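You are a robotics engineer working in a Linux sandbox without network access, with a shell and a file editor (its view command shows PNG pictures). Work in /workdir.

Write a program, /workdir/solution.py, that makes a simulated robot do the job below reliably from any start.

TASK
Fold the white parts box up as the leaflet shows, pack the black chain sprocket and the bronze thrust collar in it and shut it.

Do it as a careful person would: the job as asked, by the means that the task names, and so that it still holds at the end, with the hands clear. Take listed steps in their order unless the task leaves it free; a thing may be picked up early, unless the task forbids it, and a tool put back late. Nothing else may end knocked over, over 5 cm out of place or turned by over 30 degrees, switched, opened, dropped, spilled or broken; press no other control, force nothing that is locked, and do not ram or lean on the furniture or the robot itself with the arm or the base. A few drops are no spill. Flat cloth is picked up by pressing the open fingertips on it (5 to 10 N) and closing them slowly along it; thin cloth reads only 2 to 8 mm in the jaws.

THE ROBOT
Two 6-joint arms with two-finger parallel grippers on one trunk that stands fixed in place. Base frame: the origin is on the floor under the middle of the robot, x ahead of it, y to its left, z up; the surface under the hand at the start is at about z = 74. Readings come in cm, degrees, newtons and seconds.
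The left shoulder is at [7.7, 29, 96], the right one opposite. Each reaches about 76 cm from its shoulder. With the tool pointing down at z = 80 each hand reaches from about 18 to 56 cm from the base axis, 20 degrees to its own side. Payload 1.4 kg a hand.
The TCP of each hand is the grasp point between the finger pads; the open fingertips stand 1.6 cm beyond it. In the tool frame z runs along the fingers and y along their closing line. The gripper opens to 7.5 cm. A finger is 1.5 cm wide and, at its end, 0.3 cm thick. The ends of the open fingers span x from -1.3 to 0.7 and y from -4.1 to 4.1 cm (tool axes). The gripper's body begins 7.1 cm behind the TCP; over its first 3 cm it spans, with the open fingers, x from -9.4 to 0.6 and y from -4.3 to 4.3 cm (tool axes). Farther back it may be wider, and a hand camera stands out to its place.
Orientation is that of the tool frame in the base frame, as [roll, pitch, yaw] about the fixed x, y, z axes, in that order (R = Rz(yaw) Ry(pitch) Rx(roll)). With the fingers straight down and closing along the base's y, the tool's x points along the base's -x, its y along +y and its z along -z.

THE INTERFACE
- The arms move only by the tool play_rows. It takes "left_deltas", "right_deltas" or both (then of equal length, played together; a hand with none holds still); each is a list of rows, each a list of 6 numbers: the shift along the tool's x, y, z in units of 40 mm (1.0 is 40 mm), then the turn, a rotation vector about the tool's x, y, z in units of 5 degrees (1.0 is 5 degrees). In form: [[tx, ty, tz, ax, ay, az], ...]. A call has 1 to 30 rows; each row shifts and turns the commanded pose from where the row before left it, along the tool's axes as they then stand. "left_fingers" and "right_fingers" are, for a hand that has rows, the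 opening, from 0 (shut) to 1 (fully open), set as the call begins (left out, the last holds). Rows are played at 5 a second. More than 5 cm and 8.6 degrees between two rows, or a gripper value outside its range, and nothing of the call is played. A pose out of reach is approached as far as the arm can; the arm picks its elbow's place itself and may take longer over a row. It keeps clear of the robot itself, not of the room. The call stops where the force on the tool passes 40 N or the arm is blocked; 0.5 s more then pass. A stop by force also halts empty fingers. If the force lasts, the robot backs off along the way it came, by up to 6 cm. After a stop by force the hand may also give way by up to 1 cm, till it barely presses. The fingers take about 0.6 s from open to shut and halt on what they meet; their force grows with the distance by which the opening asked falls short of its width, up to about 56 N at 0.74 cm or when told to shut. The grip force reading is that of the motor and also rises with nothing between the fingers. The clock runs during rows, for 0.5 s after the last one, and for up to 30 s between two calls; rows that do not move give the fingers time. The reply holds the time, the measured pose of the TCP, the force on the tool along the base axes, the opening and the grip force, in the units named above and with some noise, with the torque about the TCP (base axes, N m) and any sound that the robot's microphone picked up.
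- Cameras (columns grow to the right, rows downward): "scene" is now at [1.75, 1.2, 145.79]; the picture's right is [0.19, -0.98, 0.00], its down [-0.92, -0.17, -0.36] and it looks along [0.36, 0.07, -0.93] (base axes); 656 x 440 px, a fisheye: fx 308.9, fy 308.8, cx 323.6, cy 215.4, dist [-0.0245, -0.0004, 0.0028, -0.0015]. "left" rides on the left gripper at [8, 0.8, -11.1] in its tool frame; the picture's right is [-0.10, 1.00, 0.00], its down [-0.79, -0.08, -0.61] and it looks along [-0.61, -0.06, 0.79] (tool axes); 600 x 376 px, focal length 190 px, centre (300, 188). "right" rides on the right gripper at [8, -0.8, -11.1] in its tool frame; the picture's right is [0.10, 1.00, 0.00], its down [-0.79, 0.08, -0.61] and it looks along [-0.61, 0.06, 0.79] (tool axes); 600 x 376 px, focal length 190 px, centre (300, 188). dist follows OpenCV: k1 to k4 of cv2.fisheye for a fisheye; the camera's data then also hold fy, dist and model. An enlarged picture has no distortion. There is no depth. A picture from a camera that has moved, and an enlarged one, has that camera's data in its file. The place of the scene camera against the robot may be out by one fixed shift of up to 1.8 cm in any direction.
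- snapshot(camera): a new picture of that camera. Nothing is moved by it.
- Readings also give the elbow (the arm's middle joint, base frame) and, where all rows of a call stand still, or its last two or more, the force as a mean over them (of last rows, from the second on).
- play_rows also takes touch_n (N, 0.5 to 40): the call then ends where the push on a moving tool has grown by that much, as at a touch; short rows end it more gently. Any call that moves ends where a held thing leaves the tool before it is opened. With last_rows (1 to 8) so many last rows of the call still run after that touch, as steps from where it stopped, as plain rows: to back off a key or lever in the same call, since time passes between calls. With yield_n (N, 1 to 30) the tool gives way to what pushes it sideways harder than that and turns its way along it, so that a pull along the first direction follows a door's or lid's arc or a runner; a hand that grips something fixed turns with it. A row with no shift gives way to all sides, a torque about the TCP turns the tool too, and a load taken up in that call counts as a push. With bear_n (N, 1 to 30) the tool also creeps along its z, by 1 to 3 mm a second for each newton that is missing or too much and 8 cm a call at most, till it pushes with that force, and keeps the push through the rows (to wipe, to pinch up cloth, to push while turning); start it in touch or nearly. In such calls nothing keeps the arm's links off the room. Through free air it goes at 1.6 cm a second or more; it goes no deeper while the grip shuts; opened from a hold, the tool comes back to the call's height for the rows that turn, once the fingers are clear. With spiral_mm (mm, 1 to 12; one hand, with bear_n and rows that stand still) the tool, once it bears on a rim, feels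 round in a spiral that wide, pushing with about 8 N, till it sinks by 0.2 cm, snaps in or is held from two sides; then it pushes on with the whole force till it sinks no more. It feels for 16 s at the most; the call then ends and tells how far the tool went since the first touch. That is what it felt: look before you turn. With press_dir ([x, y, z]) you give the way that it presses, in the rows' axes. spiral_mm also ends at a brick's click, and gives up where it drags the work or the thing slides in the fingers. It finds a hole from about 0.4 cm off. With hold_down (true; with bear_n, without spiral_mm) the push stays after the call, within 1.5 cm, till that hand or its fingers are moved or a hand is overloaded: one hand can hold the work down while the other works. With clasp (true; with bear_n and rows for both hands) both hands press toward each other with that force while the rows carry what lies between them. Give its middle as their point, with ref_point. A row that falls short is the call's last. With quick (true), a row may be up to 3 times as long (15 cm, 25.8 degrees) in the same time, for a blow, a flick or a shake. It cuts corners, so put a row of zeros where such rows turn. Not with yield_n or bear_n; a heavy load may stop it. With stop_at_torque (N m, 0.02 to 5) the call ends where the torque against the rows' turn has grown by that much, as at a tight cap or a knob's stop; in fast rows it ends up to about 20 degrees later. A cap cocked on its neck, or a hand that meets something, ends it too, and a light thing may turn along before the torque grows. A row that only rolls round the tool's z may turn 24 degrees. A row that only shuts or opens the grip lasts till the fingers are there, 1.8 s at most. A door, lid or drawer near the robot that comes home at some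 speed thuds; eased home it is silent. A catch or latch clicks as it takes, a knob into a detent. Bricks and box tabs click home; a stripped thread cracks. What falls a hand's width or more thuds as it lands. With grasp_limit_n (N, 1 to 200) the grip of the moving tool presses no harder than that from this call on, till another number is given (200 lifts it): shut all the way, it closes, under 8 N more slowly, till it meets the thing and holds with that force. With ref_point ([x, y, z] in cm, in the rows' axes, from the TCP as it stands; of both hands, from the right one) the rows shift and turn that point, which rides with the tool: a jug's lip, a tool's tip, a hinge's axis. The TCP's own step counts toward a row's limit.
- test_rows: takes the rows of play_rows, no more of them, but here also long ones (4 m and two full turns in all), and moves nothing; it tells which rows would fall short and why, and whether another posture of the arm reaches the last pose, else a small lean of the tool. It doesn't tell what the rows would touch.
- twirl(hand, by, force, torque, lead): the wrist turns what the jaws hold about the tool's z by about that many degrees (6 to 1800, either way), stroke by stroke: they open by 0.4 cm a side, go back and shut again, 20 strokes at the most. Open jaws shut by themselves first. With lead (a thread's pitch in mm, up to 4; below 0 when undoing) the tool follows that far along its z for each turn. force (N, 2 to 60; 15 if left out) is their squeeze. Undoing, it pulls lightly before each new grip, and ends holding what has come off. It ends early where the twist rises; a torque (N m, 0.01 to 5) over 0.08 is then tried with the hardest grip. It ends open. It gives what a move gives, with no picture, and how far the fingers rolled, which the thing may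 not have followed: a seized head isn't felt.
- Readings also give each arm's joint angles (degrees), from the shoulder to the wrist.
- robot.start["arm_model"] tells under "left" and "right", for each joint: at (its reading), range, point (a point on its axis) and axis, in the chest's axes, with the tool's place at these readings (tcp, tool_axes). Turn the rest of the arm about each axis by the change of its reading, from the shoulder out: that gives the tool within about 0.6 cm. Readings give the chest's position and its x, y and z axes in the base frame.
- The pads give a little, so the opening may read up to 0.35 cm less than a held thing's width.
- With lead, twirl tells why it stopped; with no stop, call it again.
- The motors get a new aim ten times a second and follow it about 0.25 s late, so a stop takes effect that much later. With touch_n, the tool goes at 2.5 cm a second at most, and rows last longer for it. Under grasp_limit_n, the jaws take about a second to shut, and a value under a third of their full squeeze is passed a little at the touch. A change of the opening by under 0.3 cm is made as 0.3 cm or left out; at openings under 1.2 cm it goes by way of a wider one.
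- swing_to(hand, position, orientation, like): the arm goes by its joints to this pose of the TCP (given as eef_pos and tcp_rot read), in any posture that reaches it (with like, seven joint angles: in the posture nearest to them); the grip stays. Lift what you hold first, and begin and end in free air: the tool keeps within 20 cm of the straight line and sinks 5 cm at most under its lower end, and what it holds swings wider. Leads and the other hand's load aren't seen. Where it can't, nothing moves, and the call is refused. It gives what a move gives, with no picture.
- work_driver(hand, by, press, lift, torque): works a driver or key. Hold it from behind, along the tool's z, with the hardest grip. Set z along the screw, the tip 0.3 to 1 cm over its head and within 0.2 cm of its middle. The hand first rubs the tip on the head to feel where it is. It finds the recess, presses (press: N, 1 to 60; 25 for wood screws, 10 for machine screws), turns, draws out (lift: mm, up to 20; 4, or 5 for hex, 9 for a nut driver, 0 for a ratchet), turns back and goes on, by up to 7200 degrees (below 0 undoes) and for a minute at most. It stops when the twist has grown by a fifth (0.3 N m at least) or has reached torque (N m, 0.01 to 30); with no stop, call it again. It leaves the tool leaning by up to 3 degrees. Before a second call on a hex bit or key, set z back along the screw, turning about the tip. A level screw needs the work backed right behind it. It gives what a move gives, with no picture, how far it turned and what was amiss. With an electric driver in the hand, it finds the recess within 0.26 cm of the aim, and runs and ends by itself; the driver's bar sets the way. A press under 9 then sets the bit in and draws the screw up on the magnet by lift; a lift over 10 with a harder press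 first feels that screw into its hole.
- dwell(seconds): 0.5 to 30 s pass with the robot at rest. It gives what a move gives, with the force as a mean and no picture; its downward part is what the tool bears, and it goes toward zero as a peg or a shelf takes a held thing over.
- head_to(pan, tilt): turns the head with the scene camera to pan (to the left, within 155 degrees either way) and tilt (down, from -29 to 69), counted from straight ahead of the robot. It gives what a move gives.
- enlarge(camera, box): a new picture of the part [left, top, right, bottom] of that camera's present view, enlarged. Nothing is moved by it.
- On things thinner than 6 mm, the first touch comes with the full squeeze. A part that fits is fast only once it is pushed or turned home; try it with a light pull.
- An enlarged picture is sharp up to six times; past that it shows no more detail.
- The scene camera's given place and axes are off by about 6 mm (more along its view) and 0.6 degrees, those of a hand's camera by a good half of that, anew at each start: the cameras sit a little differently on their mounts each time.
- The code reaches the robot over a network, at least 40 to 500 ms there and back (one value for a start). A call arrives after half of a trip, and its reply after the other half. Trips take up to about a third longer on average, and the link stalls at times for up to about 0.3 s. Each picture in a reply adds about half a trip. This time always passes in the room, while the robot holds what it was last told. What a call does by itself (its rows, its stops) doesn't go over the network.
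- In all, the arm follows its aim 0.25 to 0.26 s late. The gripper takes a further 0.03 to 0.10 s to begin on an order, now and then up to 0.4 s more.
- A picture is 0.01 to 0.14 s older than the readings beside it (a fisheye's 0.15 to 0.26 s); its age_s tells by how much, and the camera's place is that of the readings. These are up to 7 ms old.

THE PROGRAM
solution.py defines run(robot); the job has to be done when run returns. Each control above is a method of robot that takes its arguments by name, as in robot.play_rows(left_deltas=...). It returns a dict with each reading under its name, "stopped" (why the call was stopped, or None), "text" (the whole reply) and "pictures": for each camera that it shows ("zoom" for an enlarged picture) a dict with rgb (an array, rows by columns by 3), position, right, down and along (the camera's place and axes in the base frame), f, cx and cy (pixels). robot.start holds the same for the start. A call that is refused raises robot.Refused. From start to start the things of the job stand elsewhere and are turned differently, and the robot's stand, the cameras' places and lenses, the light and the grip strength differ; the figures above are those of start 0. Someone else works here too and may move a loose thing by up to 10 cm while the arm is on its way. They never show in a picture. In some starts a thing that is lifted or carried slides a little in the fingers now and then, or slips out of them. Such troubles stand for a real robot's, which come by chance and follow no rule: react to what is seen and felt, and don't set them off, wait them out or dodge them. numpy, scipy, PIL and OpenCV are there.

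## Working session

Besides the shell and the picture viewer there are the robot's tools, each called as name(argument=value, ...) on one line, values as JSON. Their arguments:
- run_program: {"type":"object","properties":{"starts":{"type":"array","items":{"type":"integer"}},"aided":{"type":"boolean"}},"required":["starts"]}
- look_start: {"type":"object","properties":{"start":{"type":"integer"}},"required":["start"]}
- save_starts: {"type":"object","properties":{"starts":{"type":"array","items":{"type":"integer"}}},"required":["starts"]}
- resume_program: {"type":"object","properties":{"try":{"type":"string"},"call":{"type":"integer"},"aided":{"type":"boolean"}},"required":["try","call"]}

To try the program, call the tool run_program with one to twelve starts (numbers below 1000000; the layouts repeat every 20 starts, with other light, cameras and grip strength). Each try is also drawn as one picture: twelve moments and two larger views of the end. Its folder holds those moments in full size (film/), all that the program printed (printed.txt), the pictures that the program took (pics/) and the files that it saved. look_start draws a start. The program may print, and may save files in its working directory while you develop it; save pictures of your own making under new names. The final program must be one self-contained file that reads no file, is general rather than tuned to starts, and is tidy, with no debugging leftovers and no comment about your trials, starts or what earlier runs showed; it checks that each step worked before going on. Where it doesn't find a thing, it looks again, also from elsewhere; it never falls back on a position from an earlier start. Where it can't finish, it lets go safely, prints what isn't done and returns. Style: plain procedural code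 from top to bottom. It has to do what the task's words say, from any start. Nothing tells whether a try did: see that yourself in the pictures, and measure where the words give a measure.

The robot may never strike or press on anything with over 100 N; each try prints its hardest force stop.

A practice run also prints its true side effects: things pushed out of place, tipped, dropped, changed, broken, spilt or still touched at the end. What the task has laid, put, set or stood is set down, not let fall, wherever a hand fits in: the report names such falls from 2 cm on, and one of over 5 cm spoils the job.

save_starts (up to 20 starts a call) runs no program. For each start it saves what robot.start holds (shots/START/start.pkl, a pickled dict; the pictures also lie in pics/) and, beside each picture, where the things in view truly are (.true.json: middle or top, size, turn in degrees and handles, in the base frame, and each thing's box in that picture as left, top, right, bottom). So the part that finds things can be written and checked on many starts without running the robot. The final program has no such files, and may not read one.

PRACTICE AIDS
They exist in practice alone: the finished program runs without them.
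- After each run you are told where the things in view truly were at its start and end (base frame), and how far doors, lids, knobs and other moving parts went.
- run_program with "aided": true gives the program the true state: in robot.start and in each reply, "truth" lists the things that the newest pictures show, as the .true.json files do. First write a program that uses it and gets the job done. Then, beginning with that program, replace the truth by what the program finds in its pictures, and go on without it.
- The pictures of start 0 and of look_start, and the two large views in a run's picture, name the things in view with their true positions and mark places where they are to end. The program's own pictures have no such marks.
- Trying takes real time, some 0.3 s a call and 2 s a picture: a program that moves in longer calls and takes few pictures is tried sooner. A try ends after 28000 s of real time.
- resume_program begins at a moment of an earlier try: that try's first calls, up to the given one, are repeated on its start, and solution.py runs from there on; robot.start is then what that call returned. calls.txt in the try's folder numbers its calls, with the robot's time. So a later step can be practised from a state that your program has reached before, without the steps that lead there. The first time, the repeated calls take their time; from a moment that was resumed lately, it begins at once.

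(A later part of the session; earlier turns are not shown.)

```bash
cd /workdir; cat src/a_arm.py src/b_box.py src/c_motion.py
```

```text
"""Folds the white parts box, packs the sprocket and the collar in it and shuts it.

Lengths are in cm. The box frame has its origin on the table under the middle of the
box's floor, u across the box, v towards the lid and w up.
"""
from contextlib import suppress
from functools import partial
from itertools import product
from types import SimpleNamespace

import cv2
import numpy as np
from scipy.ndimage import map_coordinates
from scipy.spatial.transform import Rotation

TABLE = 74.0
HANDS = ("left", "right")
S = SimpleNamespace()  # the robot, its arms and the estimate of the scene


class Failed(Exception):
    """A step that can't be finished."""


# ---------------------------------------------------------------- arm geometry

JOINTS = [0, 1, 3, 4, 5, 6]  # the real joints among the seven that are read
OPEN = 7.5


def spin(axis, angle):
    """Rotation about x, y or z (0, 1, 2) by an angle or an array of angles."""
    R = np.zeros(np.shape(angle) + (3, 3))
    i, j = (axis + 1) % 3, (axis + 2) % 3
    R[..., axis, axis] = 1
    R[..., i, i] = R[..., j, j] = np.cos(angle)
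    R[..., j, i] = np.sin(angle)
    R[..., i, j] = -np.sin(angle)
    return R


def matrix(vector):
    return Rotation.from_rotvec(vector).as_matrix()


def rotvec(R):
    return Rotation.from_matrix(R).as_rotvec()


def norm(vectors):
    return np.linalg.norm(vectors, axis=-1)


def make_arm(start, hand):
    """Link lengths and joint ranges from the robot's own arm model."""
    model = start["arm_model"][hand]
    point, axis = np.array(model["point"])[JOINTS], np.array(model["axis"])[JOINTS]
    at = np.radians(model["at"])[JOINTS]
    wrist = point[5] + (point[4] - point[5]) @ axis[5] * axis[5]
    fore = point[3] - point[2]
    return SimpleNamespace(
        hand=hand,
        loaded=False,
        adrift=False,
        sign=axis[0, 2],
        base=np.r_[point[0, :2], point[1, 2]] + np.round(start["chest position"], 1),
        links=np.array([norm((point[1] - point[0])[:2]), norm(point[2] - point[1]),
                        norm(fore), norm(wrist - point[3])]),
        bend=at[1] + at[2] - np.arctan2(norm(fore[:2]), fore[2]),
        wrist=np.array(model["tool_axes"]) @ (wrist - model["tcp"]),
        limits=np.radians(model["range"])[JOINTS])


def forward(arm, q):
    """The joints' points and axes, the TCP and the tool's axes for joint angles q (..., 6)."""
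    q1, q2, q3, q4, q5, q6 = np.moveaxis(q, -1, 0)
    plane = spin(2, arm.sign * q1)
    points = [arm.base + 0 * plane[..., 0]]
    for length, pitch in zip(arm.links, (np.pi / 2, q2, q2 + q3 - arm.bend, q2 + q3 + q4)):
        points.append(points[-1] + length * (plane @ spin(1, pitch))[..., 2])
    pitched = plane @ spin(1, q2 + q3 + q4)
    R = pitched @ spin(0, arm.sign * (q5 - np.pi / 2)) @ spin(2, arm.sign * q6)
    axes = [arm.sign * plane[..., 2], plane[..., 1], plane[..., 1], plane[..., 1],
            arm.sign * pitched[..., 0], arm.sign * R[..., 2]]
    return np.stack(points + points[-1:], -2), np.stack(axes, -2), points[-1] - R @ arm.wrist, R


def inverse(arm, p, R):
    """Joint angles for TCP poses, without regard to the joints' ranges."""
    shoulder, upper, fore, drop = arm.links
    W = p + R @ arm.wrist - arm.base
    azimuth = np.arctan2(W[..., 1], W[..., 0])
    M = spin(2, -azimuth) @ R
    pitch = np.arctan2(M[..., 0, 2], M[..., 2, 2]) % (2 * np.pi)
    r = norm(W[..., :2]) - shoulder - drop * np.sin(pitch)
    z = W[..., 2] - drop * np.cos(pitch)
    elbow = np.arccos(np.clip((r * r + z * z - upper ** 2 - fore ** 2) / (2 * upper * fore), -1, 1))
    q2 = np.arctan2(r, z) - np.arctan2(fore * np.sin(elbow), upper + fore * np.cos(elbow))
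    q3 = elbow + arm.bend
    return np.stack([arm.sign * azimuth, q2, q3, pitch - q2 - q3,
                     np.pi / 2 - arm.sign * np.arcsin(M[..., 1, 2]),
                     arm.sign * np.arctan2(M[..., 1, 0], M[..., 1, 1])], -1)


def slack(arm, q):
    """How far (degrees) the joints are from their stops and the elbow from being stretched."""
    room = np.minimum(q - arm.limits[:, 0], arm.limits[:, 1] - q).min(-1)
    return np.degrees(np.minimum(room, q[..., 2] - arm.bend - 0.25))


def sag(arm, q):
    """By how much the links hang off the motors' angles under their weight."""
    points, axes, p, R = forward(arm, q)
    tool = p + R @ [-4.4, 0, -10]
    loads = np.stack([tool, points[..., 3, :], tool, tool, tool, tool], -2)
    torque = (np.cross(loads - points, [0, 0, -0.01]) * axes).sum(-1)
    return np.radians([0, 3, 0, 8.5, 6, 0]) * torque


def balls(arm, q, opening):
    """Spheres (x, y, z, radius) that fill out the gripper, the wrist and the arm."""
    finger = [(0.05, 0.12, 1.2, 0.45), (0.1, 0.3, -1, 0.6), (-2, 0.3, -1, 0.6), (-0.2, 0.6, -3.5, 0.9),
              (-2.2, 0.6, -3.5, 0.9), (-4.2, 0.6, -3.5, 0.9), (-0.5, 1.2, -6, 1.2), (-3.2, 1.2, -6, 1.2),
              (-5.8, 1.2, -6, 1.2), (-8.4, 1.2, -6.4, 1.2)]
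    tool = [(x, side * (opening / 2 + y), z, r) for x, y, z, r in finger for side in (1, -1)]
    tool += [(x, y, -8.6, 1.5) for x in (-8.2, -5.7, -3.2, -0.7) for y in (-3.4, 0, 3.4)]
    tool += [(-4.4, 0, z, 3.2) for z in (-11, -14, -17)]
    tool = np.array(tool + [(8.7, 0, -12, 1.8), (1.5, 0, -12.3, 0.6), (4.5, 0, -12.3, 0.6)])
    points, axes, p, R = forward(arm, q)
    shoulder, elbow, knuckle, wrist = np.moveaxis(points[..., 1:5, :], -2, 0)
    centres = [wrist - 2.4 * arm.sign * axes[..., 4, :], (wrist + knuckle) / 2]
    centres += [elbow + (knuckle - elbow) * t for t in np.linspace(0, 1, 7)]
    centres += [shoulder + (elbow - shoulder) * t for t in (0.3, 0.5, 0.7, 0.85)]
    centres = np.concatenate([p[..., None, :] + tool[:, :3] @ np.swapaxes(R, -1, -2),
                              np.stack(centres, -2)], -2)
    return centres, np.r_[tool[:, 3], 3.0, 3.0, [3.5] * 11]


# ---------------------------------------------------------------- the blank

HALF_CARD = 0.15


def mirrored(half):
    return half + [(-u, v) for u, v in reversed(half)]


def make_panels():
    """Each panel: its parent, a point on its crease, the way it lies from there, its outline."""
    panels = {
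        "floor": (None, (0, 0), (0, 1), mirrored([(7.65, -7.65), (7.65, 7.65)])),
        "front": ("floor", (0, -7.65), (0, -1), mirrored([(7.82, -13.19), (7.82, -7.65)])),
        "top": ("front", (0, -13.19), (0, -1), mirrored([(7.45, -13.84), (7.45, -13.19)])),
        "inner": ("top", (0, -13.84), (0, -1), mirrored([(7.1, -19.2), (7.42, -13.84)])),
        "back": ("floor", (0, 7.65), (0, 1), mirrored([(7.66, 7.65), (7.66, 13.14)])),
        "lid": ("back", (0, 13.14), (0, 1), mirrored([(7.25, 13.14), (7.25, 27.49)])),
        "flap": ("lid", (0, 27.49), (0, 1), mirrored([(6.76, 27.49), (5.56, 32.2)]))}
    side = [(7.65, -7.35), (13.17, -7.35), (13.17, 7.35), (7.65, 7.35)]
    ear = [(8.0, 7.35), (12.98, 7.35), (12.98, 11.33), (11.98, 13.35), (8.0, 13.35)]
    wing = [(7.22, 13.84), (8.14, 14.04), (9.23, 14.77), (10.57, 16.43), (11.9, 19.0), (11.9, 25.05),
            (7.22, 26.89)]
    for s in (-1, 1):
        panels["side", s] = ("floor", (s * 7.65, 0), (s, 0), np.array(side)[::s] * (s, 1))
        panels["wing", s] = ("lid", (s * 7.22, 0), (s, 0), np.array(wing)[::s] * (s, 1))
        for t in (-1, 1):
            panels["ear", s, t] = (("side", s), (0, t * 7.35), (0, t), np.array(ear)[::s * t] * (s, t))
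    return panels


PANELS = make_panels()
NAMES = list(PANELS)


def lineage(name):
    return [] if name is None else [name] + lineage(PANELS[name][0])


MOVES = np.array([[crease in lineage(name) for crease in NAMES] for name in NAMES])


def list_edges(step=0.5):
    """Points along the floor's slots, both rims of all cut edges and the creases; their normals and panels."""
    points, normals = [], []
    for s in (-1, 1):
        points += [(s * u, -7 - 0.24 * t, HALF_CARD) for u in np.arange(2.8, 5.7, step) for t in (-1, 1)]
        normals += [(0, t, 0) for _ in np.arange(2.8, 5.7, step) for t in (-1, 1)]
        points += [(s * 4.2 - 1.8 * t, -7, HALF_CARD) for t in (-1, 1)] * 4
        normals += [(t, 0, 0) for t in (-1, 1)] * 4
    owners = [0] * len(points)
    for k, (name, (_, _, _, outline)) in enumerate(PANELS.items()):
        creases = [PANELS[other][1:3] for other in NAMES[1:] if name in (other, PANELS[other][0])]
        for a, b in zip(np.array(outline), np.roll(outline, -1, axis=0)):
            length = norm(b - a)
            folded = any(max(abs((a - at) @ out), abs((b - at) @ out)) < 0.1 for at, out in creases)
            count = int(length / step / (1 + 0.5 * folded)) * (length > 1)
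            for t in (np.arange(count) + 0.8) / (count + 0.6):
                u, v = a + (b - a) * t
                tab = name == "inner" and v < -19.19 and 2.2 < abs(u) < 6.1
                if not tab or 2.8 < abs(u) < 5.5:
                    for w in (0,) if folded else (HALF_CARD, -HALF_CARD):
                        points.append((u, v - 0.3 * tab, w))
                        normals.append(((b - a)[1] / length, (a - b)[0] / length, 0))
                        owners.append(k)
    return np.array(points), np.array(normals), np.array(owners)


EDGE, EDGE_OUT, EDGE_PANEL = list_edges()
EDGE_FOLDED = EDGE[:, 2] == 0

# The estimate: the box's x, y and yaw, its creases' angles, each arm's joint offsets and camera
# mount, the scene camera's mount, and the play of the joints in the newest picture.
POSE = slice(0, 3)
CREASES = slice(3, 17)
MOUNT = {"left": slice(17, 29), "right": slice(29, 41), "scene": slice(41, 47)}
PLAY = slice(47, 53)
SLOT = {name: 2 + k for k, name in enumerate(NAMES)}


def angle(name):
    return np.degrees(S.x[SLOT[name]])


def lid_slope():
    """The lid's angle to the table: 0 where it lies open, 180 where it is shut."""
    return angle("back") + angle("lid")


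def lid_up():
    return 25 < lid_slope() < 170


def assume(names, degrees):
    S.x[[SLOT[name] for name in names]] = np.radians(degrees)


def panel_frames(x):
    """For each panel, the rotation and shift from the flat blank to the room, and its crease."""
    turns, shifts = [spin(2, x[2])], [np.array([x[0], x[1], TABLE + HALF_CARD])]
    axes, pivots = [np.array([0, 0, 1.0])], [shifts[0]]
    for name in NAMES[1:]:
        parent, at, out, _ = PANELS[name]
        R, t = turns[NAMES.index(parent)], shifts[NAMES.index(parent)]
        at, axis = np.array([*at, 0]), np.array([out[1], -out[0], 0.0])
        fold = spin(int(out[0] != 0), x[SLOT[name]] * axis.sum())
        turns.append(R @ fold)
        shifts.append(t + R @ (at - fold @ at))
        axes.append(R @ axis)
        pivots.append(t + R @ at)
    return np.array(turns), np.array(shifts), np.array(axes), np.array(pivots)


# ---------------------------------------------------------------- moving the arms

LAG_UP = np.radians([0.42, 1.12, 0.85, 1.25, 1.1, 0.9])  # how far friction makes the joints trail
LAG_DOWN = np.radians([0.45, 1.45, 1.05, 1.3, 1.1, 1.0])
BACKLASH = np.array([0.42, 0.08, 0.04, 0.03, 0.13, 0.07])  # the links trail by this share of it again
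STIFFNESS = np.array([70, 80, 80, 10, 10, 10]) * 100.0  # N cm per radian
DOWN = np.diag([-1.0, 1, -1])
OVER_LID = 24  # the height at which the fingertips clear the raised lid
TIP = np.array([0.05, 0, 1.6])  # between the fingertips, in the tool frame


def other(arm):
    return S.arms[HANDS[arm.hand == "left"]]


def read(reply):
    """Takes in the readings of a reply."""
    for hand, arm in S.arms.items():
        R = Rotation.from_euler("xyz", reply[hand + "_tcp_rot"], degrees=True).as_matrix()
        arm.q = inverse(arm, np.array(reply[hand + "_eef_pos"]), R)
        arm.opening, arm.felt = reply[hand + "_opening"], np.array(reply[hand + "_force"])
        if reply["stopped"]:
            arm.sent, arm.adrift = arm.q, True
    return reply


def to_room(points, R):
    """Poses in the box frame as poses in the room."""
    turn = spin(2, S.x[2])
    return np.array(points, float) @ turn.T + [S.x[0], S.x[1], TABLE], turn @ R


def to_box(point, R):
    turn = spin(2, S.x[2])
    return (point - [S.x[0], S.x[1], TABLE]) @ turn, turn.T @ R


def aims_for(arm, points, R, at=TIP):
    """The joint readings at which the tool's point `at` truly is at these poses in the room."""
    q = inverse(arm, points - R @ at, R)
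    return q - S.x[MOUNT[arm.hand]][:6] - sag(arm, q)


def pose_at(arm, aim, at=TIP):
    _, _, p, R = forward(arm, link_angles(arm, aim, 0, S.x))
    return p + R @ at, R


def where(arm, at=TIP):
    """Where a point of the tool is now, in the box frame."""
    _, _, p, R = forward(arm, link_angles(arm, arm.q, arm.sent - arm.q, S.x))
    return (p + R @ at - [S.x[0], S.x[1], TABLE]) @ spin(2, S.x[2])


def straight(start, poses, speed, turn_speed):
    """A pose for each row along straight lines from start through these poses."""
    points, turns = [], []
    for (p0, R0), (p1, R1) in zip([start] + poses, poses):
        turn = rotvec(R0.T @ R1)
        count = int(max(norm(p1 - p0) / speed, np.degrees(norm(turn)) / turn_speed) * 5) + 1
        shares = np.arange(1, count + 1)[:, None] / count
        points.append(p0 + (p1 - p0) * shares)
        turns.append(R0 @ matrix(turn * shares))
    return np.concatenate(points), np.concatenate(turns)


def rows_for(arm, aims, force=None, at=TIP):
    """The rows that run the joints through these aims, leading them by their lag and by the force to be given."""
    if slack(arm, np.array(aims)).min() < -2:
        raise Failed(f"a pose is out of the {arm.hand} arm's reach")
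    start_force = arm.force
    arm.force = start_force if force is None else spin(2, S.x[2]) @ force
    rows, (_, _, p0, R0) = [], forward(arm, arm.sent)
    for k, aim in enumerate(aims):
        points, axes, p, R = forward(arm, aim)
        push = start_force + (arm.force - start_force) * (k + 1) / len(aims)
        give = np.cross(axes, p + R @ at - points) @ push / STIFFNESS
        arm.lag = np.clip(arm.lag + 12 * (aim - arm.aim), -LAG_DOWN, LAG_UP)
        arm.aim, arm.sent = aim, np.clip(aim + arm.lag * (1 + BACKLASH) + give, *arm.limits.T)
        for p1, R1 in zip(*straight((p0, R0), [forward(arm, arm.sent)[2:]], 24, 42)):
            rows.append(np.r_[(p1 - p0) @ R0 / 4, np.degrees(rotvec(R0.T @ R1)) / 5].tolist())
            p0, R0 = p1, R1
    return rows


def play(arm, aims, opening=None, force=None, at=TIP, **options):
    """Runs an arm through these aims and checks that it gets there."""
    start_force, rows = arm.force, rows_for(arm, aims, force, at)
    if opening is not None:
        options = {arm.hand + "_fingers": float(np.clip(opening / OPEN, 0, 1)), "grasp_limit_n": 200, **options}
    for k in range(0, len(rows), 30):
        reply = read(S.robot.play_rows(**{arm.hand + "_deltas": rows[k:k + 30]}, **options))
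        S.heard += reply["text"]
        if "left the tool" in str(reply["stopped"]) and not arm.loaded:  # card that bends away between the fingers
            if norm(other(arm).force):
                play(other(arm), [other(arm).aim] * 2)
            return play(arm, aims[np.argmin(norm(np.array(aims) - arm.q)):], at=at, **options)
        if reply["stopped"]:
            arrived = norm(pose_at(arm, arm.q)[0] - pose_at(arm, arm.aim)[0]) < 1.6
            if arrived and "blocked" in reply["stopped"] and norm(start_force) + norm(arm.force) > 3:
                return  # a pressing hand counts as blocked
            arm.aim, arm.force = arm.q, np.zeros(3)
            raise Failed(f"the {arm.hand} hand stopped short: {reply['stopped']}")
        arm.adrift |= "out of reach" in reply["text"]
    if "out of reach" in reply["text"] and norm(pose_at(arm, arm.q)[0] - pose_at(arm, arm.aim)[0]) > 3:
        raise Failed(f"the {arm.hand} hand can't get there")


def move(arm, poses, at=TIP, speed=8, turn_speed=30, rows=0, **options):
    """Takes the tool's point `at` through poses of the box frame, in at least so many rows."""
    way = straight(pose_at(arm, arm.aim, at), [to_room(*pose) for pose in poses], speed, turn_speed)
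    aims = list(aims_for(arm, *way, at))
    play(arm, aims + aims[-1:] * max(1, int(rows) - len(aims)), at=at, **options)


def swing(arm, aim):
    """Goes there by the robot's own means, which also sets the commanded pose anew."""
    _, _, p, R = forward(arm, aim)
    try:
        read(S.robot.swing_to(hand=arm.hand, position=p.tolist(), like=np.insert(np.degrees(aim), 2, 0).tolist(),
                              orientation=Rotation.from_matrix(R).as_euler("xyz", degrees=True).tolist()))
    except S.robot.Refused as refusal:
        raise Failed(f"the {arm.hand} arm finds no way: {refusal}") from refusal
    arm.sent, arm.aim, arm.force, arm.adrift = aim, arm.q, np.zeros(3), False
    arm.lag = np.clip(aim - arm.q, -LAG_DOWN, LAG_UP)


def glide(arm, aim, **options):
    """Goes there through free air, all joints turning evenly; the arm draws back where something is in its way."""
    distance = norm(forward(arm, aim)[2] - forward(arm, arm.aim)[2])
    shares = np.linspace(0, 1, int(max(distance / 4, np.degrees(abs(aim - arm.aim).max()) / 7)) + 2)[1:, None]
    bows = np.arange(4)[:, None, None] * np.sin(np.pi * shares) * np.radians([0, -9, 6, 1, 0, 0])
    paths = arm.aim + (aim - arm.aim) * shares + bows
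    centres, radii = balls(arm, paths, OPEN)
    ease = np.minimum((room_gap(centres) - radii).min(2), slack(arm, paths))
    path = paths[np.argmax(np.minimum(ease, 2).sum(1) - 0.3 * np.arange(4))]
    play(arm, list(path) + [aim], force=np.zeros(3), **options)


def pointing(heading, lean=0, towards=0):
    """The tool pointing down, its camera towards heading, its top leaning that way (degrees)."""
    axis = spin(2, np.radians(towards))[:, 1]
    return matrix(axis * np.radians(lean)) @ spin(2, np.radians(heading + 180)) @ DOWN


def in_range(arm, aims):
    """The nearest aims with the elbow a little bent and the joints off their stops."""
    stretch = np.maximum(arm.bend + 0.3 - aims[..., 2:3], 0)
    return np.clip(aims + stretch * [0, -0.5, 1, -0.5, 0, 0], *(arm.limits + [0.03, -0.03]).T)


def rise(arm, height):
    """Lifts the fingertips straight up to that height over the table, if they are lower."""
    point, R = pose_at(arm, arm.aim)
    if point[2] < TABLE + height - 0.5:
        aims = aims_for(arm, *straight((point, R), [(np.r_[point[:2], TABLE + height], R)], 12, 30))
        play(arm, list(in_range(arm, aims)), force=np.zeros(3))


def parked(arm, wrist):
    """The joints with the hand out of the way at its own side, the last one at this angle."""
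    return np.r_[inverse(arm, np.array([27, -38 * arm.sign, 99.0]), DOWN)[:5], wrist]


def lid_between(arm, goal):
    """Whether the raised lid stands on or near a hand's way to this aim."""
    ends = [to_box(*pose_at(arm, aim))[0] for aim in (arm.aim, goal)]
    return lid_up() and np.all(abs(np.linspace(*ends)[:, :2] - [0, 19]) < [20, 16], 1).any()


def park(arm):
    goal = parked(arm, arm.aim[5])
    if norm(goal - arm.aim) > 0.1:
        rise(arm, OVER_LID if lid_between(arm, goal) else S.safe_height)
        glide(arm, goal)


def travel(arm, point, R, opening, alone=True):
    """Takes a hand over the box's walls, and over the lid if that is in the way, to a pose above the walls."""
    goal = aims_for(arm, *to_room(point, R))
    if alone:
        park(other(arm))
    elif abs(goal[5] - arm.aim[5]) > 0.5:
        glide(arm, parked(arm, goal[5]))
    if norm(pose_at(arm, goal)[0] - pose_at(arm, arm.aim)[0]) > 7 or norm(goal - arm.aim) > 0.5:
        if lid_between(arm, goal):
            rise(arm, OVER_LID)
            glide(arm, in_range(arm, aims_for(arm, *to_room([*point[:2], OVER_LID], R))))
        rise(arm, S.safe_height)
    glide(arm, goal, opening=opening)
    if arm.adrift:
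        swing(arm, goal)


def touch_down(arm, pose, force, **options):
    """Comes down gently on this pose and presses with that force."""
    move(arm, [(pose[0] + [0, 0, 1], pose[1])], **options)
    move(arm, [pose], speed=1.5, force=[0, 0, -force], rows=6)
```

```bash
cd /workdir; cat src/e_plan.py src/f_look.py src/g_fold.py
```

```text
# ---------------------------------------------------------------- placing the box within the arms' reach

def plate_gap(points):
    """Distance from the robot's own base plate."""
    beyond = points[..., ::2] - [17.8, 86.5]
    return norm(np.maximum(beyond, 0)) + np.minimum(beyond.max(-1), 0)


def room_gap(points):
    """Distance from the base plate, from the leaflet and from the top of the higher bench at the table's end."""
    x, y, z = np.moveaxis(points, -1, 0)
    along, behind, up = np.moveaxis((points - S.leaflet.foot) @ S.leaflet.axes, -1, 0)
    leaflet = np.max([-behind, abs(along) - S.leaflet.half_width, up - 32], 0) - 0.7
    bench = np.max([S.table_edge + 26 - x, y - S.table_end - 3, abs(z - 91) - 9], 0)
    return np.min([plate_gap(points), leaflet, bench], 0)


def parts_gap(points):
    """Distance from the parts that lie on the table."""
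    gaps = [norm(points - [*place, TABLE]) - 2.8 for place in S.parts]
    return np.min(gaps + [np.full(points.shape[:-1], 99)], 0)


def blank_rims(boxes):
    """Points along the blank's edges with the box in each of these places."""
    turns, shifts = panel_frames(np.r_[0, 0, 0, S.x[3:]])[:2]
    rim = (np.einsum("nij,nj->ni", turns[EDGE_PANEL], EDGE) + shifts[EDGE_PANEL])[::8]
    return (spin(2, boxes[:, None, 2]) @ rim[..., None])[..., 0] + np.c_[boxes[:, :2], 0 * boxes[:, 0]][:, None]


def margins(way, boxes):
    """How easily (1 is enough) the arms take a way's poses with the box in each of these places."""
    turn, shift = spin(2, boxes[:, None, 2]), np.c_[boxes[:, :2], np.full(len(boxes), TABLE)][:, None]
    aims = []
    for arm, poses, _ in way.poses:
        points, R = map(np.array, zip(*poses))
        aims.append(aims_for(arm, (turn @ points[..., None])[..., 0] + shift, turn @ R))
    margin = np.min([slack(arm, q).min(1) / 4 for (arm, _, _), q in zip(way.poses, aims)], 0)
    for group in np.array_split(np.nonzero(margin > 0)[0], len(boxes) // 100 + 1):
        if not len(group):
            continue
        bodies = [balls(arm, q[group], opening) for (arm, _, opening), q in zip(way.poses, aims)]
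        gaps = [(np.minimum(room_gap(centres), parts_gap(centres)) - radii).min((1, 2)) for centres, radii in bodies]
        if len(bodies) == 2:
            (a, radii), (b, _) = bodies
            gaps.append((norm(a[:, :, :, None] - b[:, :, None]) - radii[:, None] - radii).min((1, 2, 3)) - 4.5)
        margin[group] = np.minimum(margin[group], np.min(gaps, 0))
    return margin


def blank_margins(boxes):
    """How well (1 is enough) the blank lies on the table and clear of other things in these places."""
    points = blank_rims(boxes)
    height = points[..., 2] - TABLE
    under_plate = np.where(height < 4, 5, 1) * (points[..., 0] < 25)
    gaps = np.minimum(room_gap(points + under_plate[..., None] * [1, 0, 0]), parts_gap(points) - 1.2 - 0.9 * height)
    end = 9 if lid_up() else 24
    spine = spin(2, boxes[:, None, 2])[..., :2, :2] @ np.array(mirrored([(6, -14), (6, end)]))[..., None]
    on_table = spine[..., 0] + boxes[:, None, :2] - [S.table_edge, S.table_end]
    return np.minimum(gaps.min(1), on_table.min((1, 2)))


SLIP = 0.2  # how much farther pressing fingertips go than the blank under them


def ways_to_shift(by_wall):
    """Holds for moving the box: on a side wall that stands, or on its floor."""
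    if by_wall:
        holds = [(np.array([s * 8, -2 * lid_up(), 3.2]), pointing(heading))
                 for s in (-1, 1) if angle(("side", s)) > 66 for heading in (90, 270)]
    else:
        holds = [(np.array([0, 0, 0.3]), pointing(heading)) for heading in (0, 90, 180, 270)]
    return [SimpleNamespace(arm=arm, hold=(point, R), ready=(np.r_[point[:2], 9], R),
                            poses=[(arm, [(point, R), (np.r_[point[:2], 9], R)], 6)])
            for arm in S.arms.values() for point, R in holds]


def drag(way, goal):
    """Slides the flat blank there under the open fingertips."""
    shift, press = np.r_[goal[:2] - S.x[:2], 0], 9
    touch_down(way.arm, way.hold, press)
    way.arm.force = 0.6 * press * shift / max(norm(shift), 3) - [0, 0, press]
    S.x[POSE] += (1 + SLIP) * shift
    move(way.arm, [way.hold])
    move(way.arm, [way.hold], force=[0, 0, -press], rows=2)
    move(way.arm, [(way.hold[0] + [0, 0, 0.3], way.hold[1])], force=[0, 0, 0], rows=2)
    S.x[POSE] -= SLIP * shift
    forget(POSE, [2.2, 2.2, 0.1])


def carry(way, goal):
    """Slides and turns the box there by a side wall."""
    if angle("front") < 45:
        S.doubt = {**S.doubt, ("side", int(np.sign(way.hold[0][0]))): (30, 96)}
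    move(way.arm, [way.hold])
    move(way.arm, [way.hold], opening=0, rows=4, grasp_limit_n=45)
    if way.arm.opening > 1:
        raise Failed("the side wall isn't in the fingers")
    S.x[POSE] = goal
    move(way.arm, [way.hold], turn_speed=20)
    move(way.arm, [way.hold], opening=4, rows=2)
    forget(POSE, [1.2, 1.2, 0.07])


def shift_box(ways, least, by_wall):
    """Moves the box to where one of these ways is that easy, and the next steps too. Tells whether it could."""
    here, holds = S.x[None, POSE], ways_to_shift(by_wall)
    if not holds:
        return False
    yaws = S.x[2] + np.radians(np.arange(-48, 49, 8) if by_wall else 0)
    boxes = np.stack(np.meshgrid(np.arange(26, 47, 1.5), np.arange(-12, 36, 3.0), yaws), -1).reshape(-1, 3)
    boxes = boxes[blank_margins(boxes) > 1.5 * least - 0.8]
    boxes = boxes[blank_margins((boxes + here) / 2) > min(0, 1.5 * least - 0.8, *blank_margins(here))]
    ends = boxes + (0 if by_wall else SLIP) * (boxes - here)
    reach = np.array([np.minimum(margins(hold, ends), margins(hold, here)) for hold in holds])
    suited = (reach.max(0) > 0.7) & (np.max([margins(way, boxes) for way in ways], 0) > least)
    if not suited.any():
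        return False
    score = 100 * suited - 0.025 * norm(boxes[:, :2] - here[:, :2]) - abs(boxes[:, 2] - here[:, 2])
    for step, weight in zip([ways] + S.next_steps, (1, 0.5, 0.5, 0.5, 0.5)):
        ease = np.max([margins(way, boxes[suited]) for way in step], 0)
        score[suited] += weight * np.clip(ease, 0, 2.5)
        suited[suited] = ease > 1.5
    hold = holds[reach[:, score.argmax()].argmax()]
    travel(hold.arm, *hold.ready, OPEN)
    look(hold.arm)
    (carry if by_wall else drag)(hold, boxes[score.argmax()])
    move(hold.arm, [hold.ready])
    look(hold.arm)
    return True


def station(ways):
    """The best of these ways to do a step, after moving the box to where there is a good one."""
    for least in (1, 0.7, 0.5, 0.4, 0.3, 0.2, 0.1):
        ease = [margins(way, S.x[None, POSE])[0] for way in ways]
        if min(max(ease), blank_margins(S.x[None, POSE])[0] + 1.5) > least or lid_slope() > 75:
            return ways[np.argmax(ease)]
        if not shift_box(ways, least, by_wall=True) and S.parts:
            shift_box(ways, least, by_wall=False)
    raise Failed("the box can't be brought within reach")


def arrive(ways):
    """The way to do a step, with its hand over its place and the box seen from there."""
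    for least in (0.45, 0.25, 0):
        last = S.way if S.doubt and any(way is S.way for way in ways) else None
        S.way = way = last or station(ways)
        travel(way.arm, *way.ready, OPEN)
        look(way.arm)
        if margins(way, S.x[None, POSE])[0] > least or lid_slope() > 75:
            return way
    raise Failed("the box doesn't stay within reach")


# ---------------------------------------------------------------- looking about

HEAD_POSES = ((10, 62), (-10, 55), (30, 68))  # pan and tilt


def picture(camera):
    return make_view(camera, S.robot.snapshot(camera=camera)["pictures"][camera])


def overview(pan, tilt):
    """A picture of the table from the head, with both arms out of the way."""
    for arm in S.arms.values():
        park(arm)
    read(S.robot.head_to(pan=pan, tilt=tilt))
    return picture("scene")


def from_above(view, xs, ys, height=0):
    """The picture's colours on a level grid over the table, the grid, and where it is in view."""
    points = np.stack(np.meshgrid(xs, ys, TABLE + height, indexing="ij"), -1)[:, :, 0]
    eye, axes, _ = camera_pose(view, S.x)
    pixels = project(view, eye, axes, points)
    colours = cv2.remap(view.rgb, pixels.astype(np.float32), None, cv2.INTER_LINEAR) + 5.0
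    return colours, points[..., :2], in_plain_view(view, S.x, eye, points, pixels)


def largest(mask):
    mask = cv2.morphologyEx(mask.astype(np.uint8), cv2.MORPH_OPEN, np.ones((3, 3)))
    _, labels, stats, _ = cv2.connectedComponentsWithStats(mask, connectivity=4)
    if len(stats) < 2:
        raise Failed("the table and the leaflet aren't seen")
    return labels == 1 + stats[1:, cv2.CC_STAT_AREA].argmax()


def survey(view):
    """Finds the table's near and right edges and the leaflet's foot, by their tints beside the blank's."""
    colours, grid, _ = from_above(view, np.arange(8, 85, 0.5), np.arange(-55, 65, 0.5))
    warmth = colours[..., 0] / colours[..., 2]
    warmth /= np.median(warmth[norm(grid - S.x[:2]) < 7])
    wood = largest(warmth > 1.3)
    S.table_edge = np.percentile(grid[wood.argmax(0), 0, 0][wood.sum(0) > 40], 30)
    S.table_end = np.median(grid[0, wood.argmax(1), 1][wood.sum(1) > 40])
    hull = cv2.convexHull(grid[largest((warmth < 0.87) & (grid[..., 0] > S.table_edge + 10))].astype(np.float32))
    corners = cv2.approxPolyDP(hull, 1.2, True)[:, 0]
    sides = np.roll(corners, -1, axis=0) - corners
    k = np.argmin(sides[:, 1] + corners[:, 0] + sides[:, 0] / 2)
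    S.leaflet = SimpleNamespace(foot=np.r_[corners[k] + sides[k] / 2, TABLE], half_width=norm(sides[k]) / 2 + 2,
                                axes=spin(2, np.arctan2(sides[k, 1], sides[k, 0])) @ spin(0, np.radians(-20)))


def find_discs(view, xs, ys):
    """The places of round, dark or yellow things of the parts' size on the table, the plainest first."""
    colours, grid, free = from_above(view, xs, ys, 0.5)
    light = np.dstack([np.log(colours), np.log(colours) @ [3, -6, 3]])  # the last is low on bronze, dull or glinting
    across, along = np.meshgrid(*[np.arange(-4.5, 4.6, xs[1] - xs[0])] * 2)
    radius, sector = np.hypot(across, along), np.arctan2(across, along) // (np.pi / 4) % 8

    def mean(image, zone):
        return cv2.filter2D(image, -1, zone / zone.sum(), borderType=cv2.BORDER_REPLICATE)

    inside = [mean(light, (abs(radius - 1.9) < 0.6) & (sector == k)) for k in range(8)]
    around = [mean(light, (abs(radius - 3.4) < 0.6) & (sector == k)) for k in range(8)]
    contrast = np.sort(np.minimum(np.subtract(around, inside), 1), 0)
    score = (contrast[:2].mean(0) + contrast.mean(0)).max(-1) / 2 * (mean(free * 1.0, radius < 3.2) > 0.9)
    places = []
    while score.max() > 0.42 and len(places) < 3:
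        best = grid.reshape(-1, 2)[score.argmax()]
        weight = np.maximum(score - 0.8 * score.max(), 0) * (norm(grid - best) < 2)
        places.append((grid * weight[..., None]).sum((0, 1)) / weight.sum())
        score[norm(grid - best) < 5] = 0
    return places


def find_box(shift, turn):
    """Finds the box from the head, up to so many cm and degrees from where it is thought to be."""
    for pan, tilt in HEAD_POSES:
        view, before = overview(pan, tilt), S.x.copy()
        S.x = search_pose(view, S.x, shift, turn, 1.4, S.doubt)
        forget(POSE, [2, 2, 0.08])
        if see(view, S.doubt):
            S.doubt, S.way = {name: (angle(name) - 15, angle(name) + 15) for name in S.doubt}, None
            return view
        S.x = before
    raise Failed("the box isn't found")


def along_plate(y):
    """A picture from the right hand of the strip of the table that the robot's base plate hides from the head."""
    arm = S.arms["right"]
    glide(arm, aims_for(arm, np.array([28, y, TABLE + 12]), pointing(180, 15, 0)), opening=OPEN)
    view = picture(arm.hand)
    park(arm)
    return view


def find_parts(count):
    """Finds up to so many parts on the table, and lists the darker one first."""
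    viewpoints = [(overview, pose, 0, 60) for pose in HEAD_POSES] + [(along_plate, [y], -6, 15) for y in (-22, -2)]
    S.parts, shades = [], []
    for look_from, pose, near, far in viewpoints:
        if len(S.parts) >= count:
            break
        view = look_from(*pose)
        xs, ys = S.table_edge + np.arange(near, far, 0.4), np.arange(S.table_end, 55, 0.4)
        for place in find_discs(view, xs[xs < 75], ys):
            apart = norm(place - S.x[:2]) > 9 and all(norm(place - known) > 5 for known in S.parts)
            if apart and room_gap(np.r_[place, TABLE]) > -1.5 and len(S.parts) < count:
                S.parts.append(place)
                shades.append(from_above(view, *(place[:, None] + np.arange(-2, 2.1)))[0][..., 0].mean())
    S.parts = [S.parts[k] for k in np.argsort(shades)]


def look(arm):
    """Finds the box and the angles of the creases in doubt with this hand's camera, if need be from higher up."""
    aim, seen = arm.aim, see(picture(arm.hand), S.doubt)
    if not seen:
        rise(arm, pose_at(arm, aim)[0][2] - TABLE + 6)
        seen = see(picture(arm.hand), S.doubt)
        glide(arm, aim)
    if not seen:
        raise Failed("the box isn't seen")
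    S.doubt = {}


def calibrate(arm):
    """Learns how a hand and its camera are off their readings, by looking at the blank in several ways."""
    side, found = -arm.sign, 0
    middle = np.array([31, side * np.clip(side * S.x[1], -2, 28), TABLE + 10])
    for shift, turn, lean, towards in (([0, 3, 3], 0, 0, 0), ([3, 6, 0], -70, 15, 180), ([-1, 0, 0], 15, 20, 90),
                                       ([-2, 5, -2], -80, 15, 0)):
        glide(arm, aims_for(arm, middle + np.multiply(shift, [1, side, 1]),
                            pointing(180 + side * turn, lean, side * towards)), opening=OPEN)
        view = picture(arm.hand)
        fit_fingertips(view)
        found += see(view, {}, roughly=found < 2)
    park(arm)
    if found < 2:
        raise Failed(f"the {arm.hand} hand's camera doesn't make out the blank")


def get_ready(robot):
    """Parks the arms and finds the things on the table."""
    S.robot, S.arms = robot, {hand: make_arm(robot.start, hand) for hand in HANDS}
    S.safe_height, S.next_steps, S.parts, S.doubt, S.way, S.heard = 8, [], [], {}, None, ""
    S.table_edge, S.table_end = 19, -100  # the robot's base plate hides what is nearer from the head
    S.leaflet = SimpleNamespace(foot=0, axes=np.eye(3), half_width=0)
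    read(robot.start)
    start_estimate(38, 15, 0)
    for arm in S.arms.values():
        swing(arm, parked(arm, 0))
    survey(find_box(22, 180))
    find_parts(2)
    if len(S.parts) < 2:
        raise Failed("a part isn't found")


# ---------------------------------------------------------------- folding flaps that lie on the table

KEPT = 0.59  # the share of a bend that a crease keeps when it has been held for some seconds
HOLD_ROWS = 22
MOST_LEAN = 42


def arc(start, end, step=5.5):
    return np.linspace(start, end, int(abs(end - start) / step) + 2)


def expect(name, degrees):
    """Notes about where a crease should now rest, and that the box may have shifted."""
    assume([name], degrees)
    loosen(POSE, [0.75, 0.75, 0.03])


def leaning(work, lean):
    """The tool with its fingers closing across the crease and its top leaning inwards."""
    return pointing(work.heading, lean, np.degrees(np.arctan2(-work.out[1], -work.out[0])))


def slope(work, degrees):
    return work.out * np.cos(np.radians(degrees)) + [0, 0, np.sin(np.radians(degrees))]


def pinned(work, inside, lean, opening, up=0):
    """The pose with the inner fingertip on the card, that far inside the crease."""
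    point = work.origin - inside * work.out + [0, 0, 2 * HALF_CARD + up]
    return point + slope(work, lean) * opening / 2, leaning(work, lean)


def farness(work):
    """1 for a flap that points away from the arm, -1 for one that points at it."""
    away = work.origin - to_box(work.arm.base, DOWN)[0]
    return work.out @ away / norm(away)


def ways_to_fold(name, low_only=False):
    """Each hand and heading that might work across this flap's crease."""
    _, at, out, outline = PANELS[name]
    ways, out = [], np.array([*out, 0.0])
    for arm in S.arms.values():
        for heading in (90, 270) if out[0] else (0, 180):
            along = [0, 22 * (name[0] == "wing"), 0] + 3.2 * (name == "flap") * pointing(heading)[:, 0]
            work = SimpleNamespace(arm=arm, name=name, heading=heading, out=out, origin=along + [*at, 0],
                                   length=((np.array(outline) - at) @ out[:2]).max())
            poses = [pinned(work, 1, -7, OPEN), pinned(work, 2, -3, OPEN, 10), pinned(work, 1, MOST_LEAN, 6.5)]
            if not low_only:
                poses += [pinned(work, 4.4, 32, 1.5), pinned(work, 1, MOST_LEAN, 1)]
            work.poses, work.ready = [(arm, poses, 6)], poses[1]
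            ways.append(work)
    return ways


def pin(work, inside, lean, force):
    """Sets the open fingers across the flap and presses the inner one on the card."""
    inside -= 0.1 + 0.25 * farness(work)
    move(work.arm, [pinned(work, inside, lean, OPEN, up) for up in (6, 1)], opening=OPEN)
    move(work.arm, [pinned(work, inside, lean, OPEN, -0.3)], speed=2, force=[0, 0, -4], rows=4)
    move(work.arm, [pinned(work, inside, lean, OPEN)], force=[0, 0, -force], rows=6)


def unpin(work, inside, lean):
    move(work.arm, [pinned(work, inside, max(lean - 6, -2), OPEN)], opening=OPEN, force=[0, 0, -4], rows=3)
    move(work.arm, [pinned(work, inside, 15, OPEN, 4)], force=[0, 0, 0])
    expect(work.name, 25)


def pick_up(work, tilt):
    """Spans a flat flap with the fingertips, one in its crease and one at its edge, and tips it up."""
    arm, span, far = work.arm, work.length - 0.6, farness(work)
    lean = np.interp(angle(work.name), [0, 15], [tilt - 4.6 + 0.7 * far, -1])  # load tips the tool towards the robot
    with suppress(Failed):
        pin(work, OPEN - 0.55 - work.length, lean, 23 + 3 * far)
        move(arm, [pinned(work, 0.55 + 0.15 * far, lean, span + 0.52)], rows=5, opening=span)
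        for goal, turn_speed in ((4, 7), (MOST_LEAN, 20)):
            if arm.opening > span + 0.07:
                poses, lean = [pinned(work, 0.5, x, span + 0.42 - x / 60) for x in arc(lean, goal)[1:]], goal
                move(arm, poses, turn_speed=turn_speed, force=[0, 0, goal / 10 - 21 - 3 * far])
        if lean == MOST_LEAN:
            move(arm, poses[-1:], force=[0, 0, -13], rows=HOLD_ROWS)
    unpin(work, 0.8, lean)


def prise(work, most):
    """Pins the blank with one fingertip and levers a low flap up with the other, at most to this angle."""
    arm, lean = work.arm, -1
    inside = 0.6 * (OPEN - work.length * np.cos(np.radians(angle(work.name))))
    narrowest = np.cos(np.radians([MOST_LEAN, most - MOST_LEAN])) @ [inside, work.length]
    with suppress(Failed):
        pin(work, inside, lean, 22)
        move(arm, [pinned(work, inside, lean, OPEN - 1)], rows=7, opening=narrowest, grasp_limit_n=10)
        press = 22 - np.clip(arm.felt[2] - 22, -3, 5)
        for goal, turn_speed in ((4, 7), (17, 30), (30, 30), (MOST_LEAN, 20)):
            inside = (work.origin - where(arm) + slope(work, lean) * arm.opening / 2) @ work.out
            poses, lean = [pinned(work, inside, x, arm.opening - x / 60) for x in arc(lean, goal)[1:]], goal
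            move(arm, poses, turn_speed=turn_speed, force=[0, 0, goal / 5.5 - press])
        move(arm, poses[-1:], force=[0, 0, -13], rows=HOLD_ROWS)
    unpin(work, inside, lean)


def press_over(work, top):
    """Pins the blank with one fingertip, closes the other over a standing flap and holds it bent."""
    arm = work.arm
    inside = min(OPEN - 1.2 - work.length * np.cos(np.radians(angle(work.name))), 4.5)
    pin(work, inside, 0, 16)
    for degrees, lean, rows in ((90, 15, 3), (122, 32, 3), (top, 32, 30), (122, 32, 3), (70, 10, 3)):
        a, b = np.radians([degrees, lean])
        gap = inside * np.cos(b) + work.length * np.cos(a - b)
        if degrees > 90 + lean:
            gap = (inside * np.sin(a) + HALF_CARD * (1 + np.cos(a))) / np.sin(a - b)
        move(arm, [pinned(work, inside, lean, gap)], opening=gap - 0.2, rows=rows, grasp_limit_n=30)
    move(arm, [pinned(work, inside, 10, gap, 0.5), pinned(work, inside, 0, gap, 6)], force=[0, 0, 0])
    expect(work.name, KEPT * top)


def fold_flap(ways, least, most=172):
    """Raises a flap off the table and overbends it, at most so far, until it stays at no less than this angle."""
    name, top = ways[0].name, None
    for tilt in (1.2, 3, 0, 4.5) * 4:
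        work = arrive(ways)
        start = angle(name)
        if start > least:
            return
        S.doubt = {name: (0, 120)}
        if start < 13:
            pick_up(work, tilt)
        elif start < 56:
            prise(work, min(most, 122))
        else:
            top = min(top + (least + 5 - start) / KEPT if top else (least + 5) / KEPT, most)
            press_over(work, top)
            least -= 0.5 * (top == most)  # bent all the way, a crease has little more to give
    raise Failed(f"the {name} won't stay up")
```

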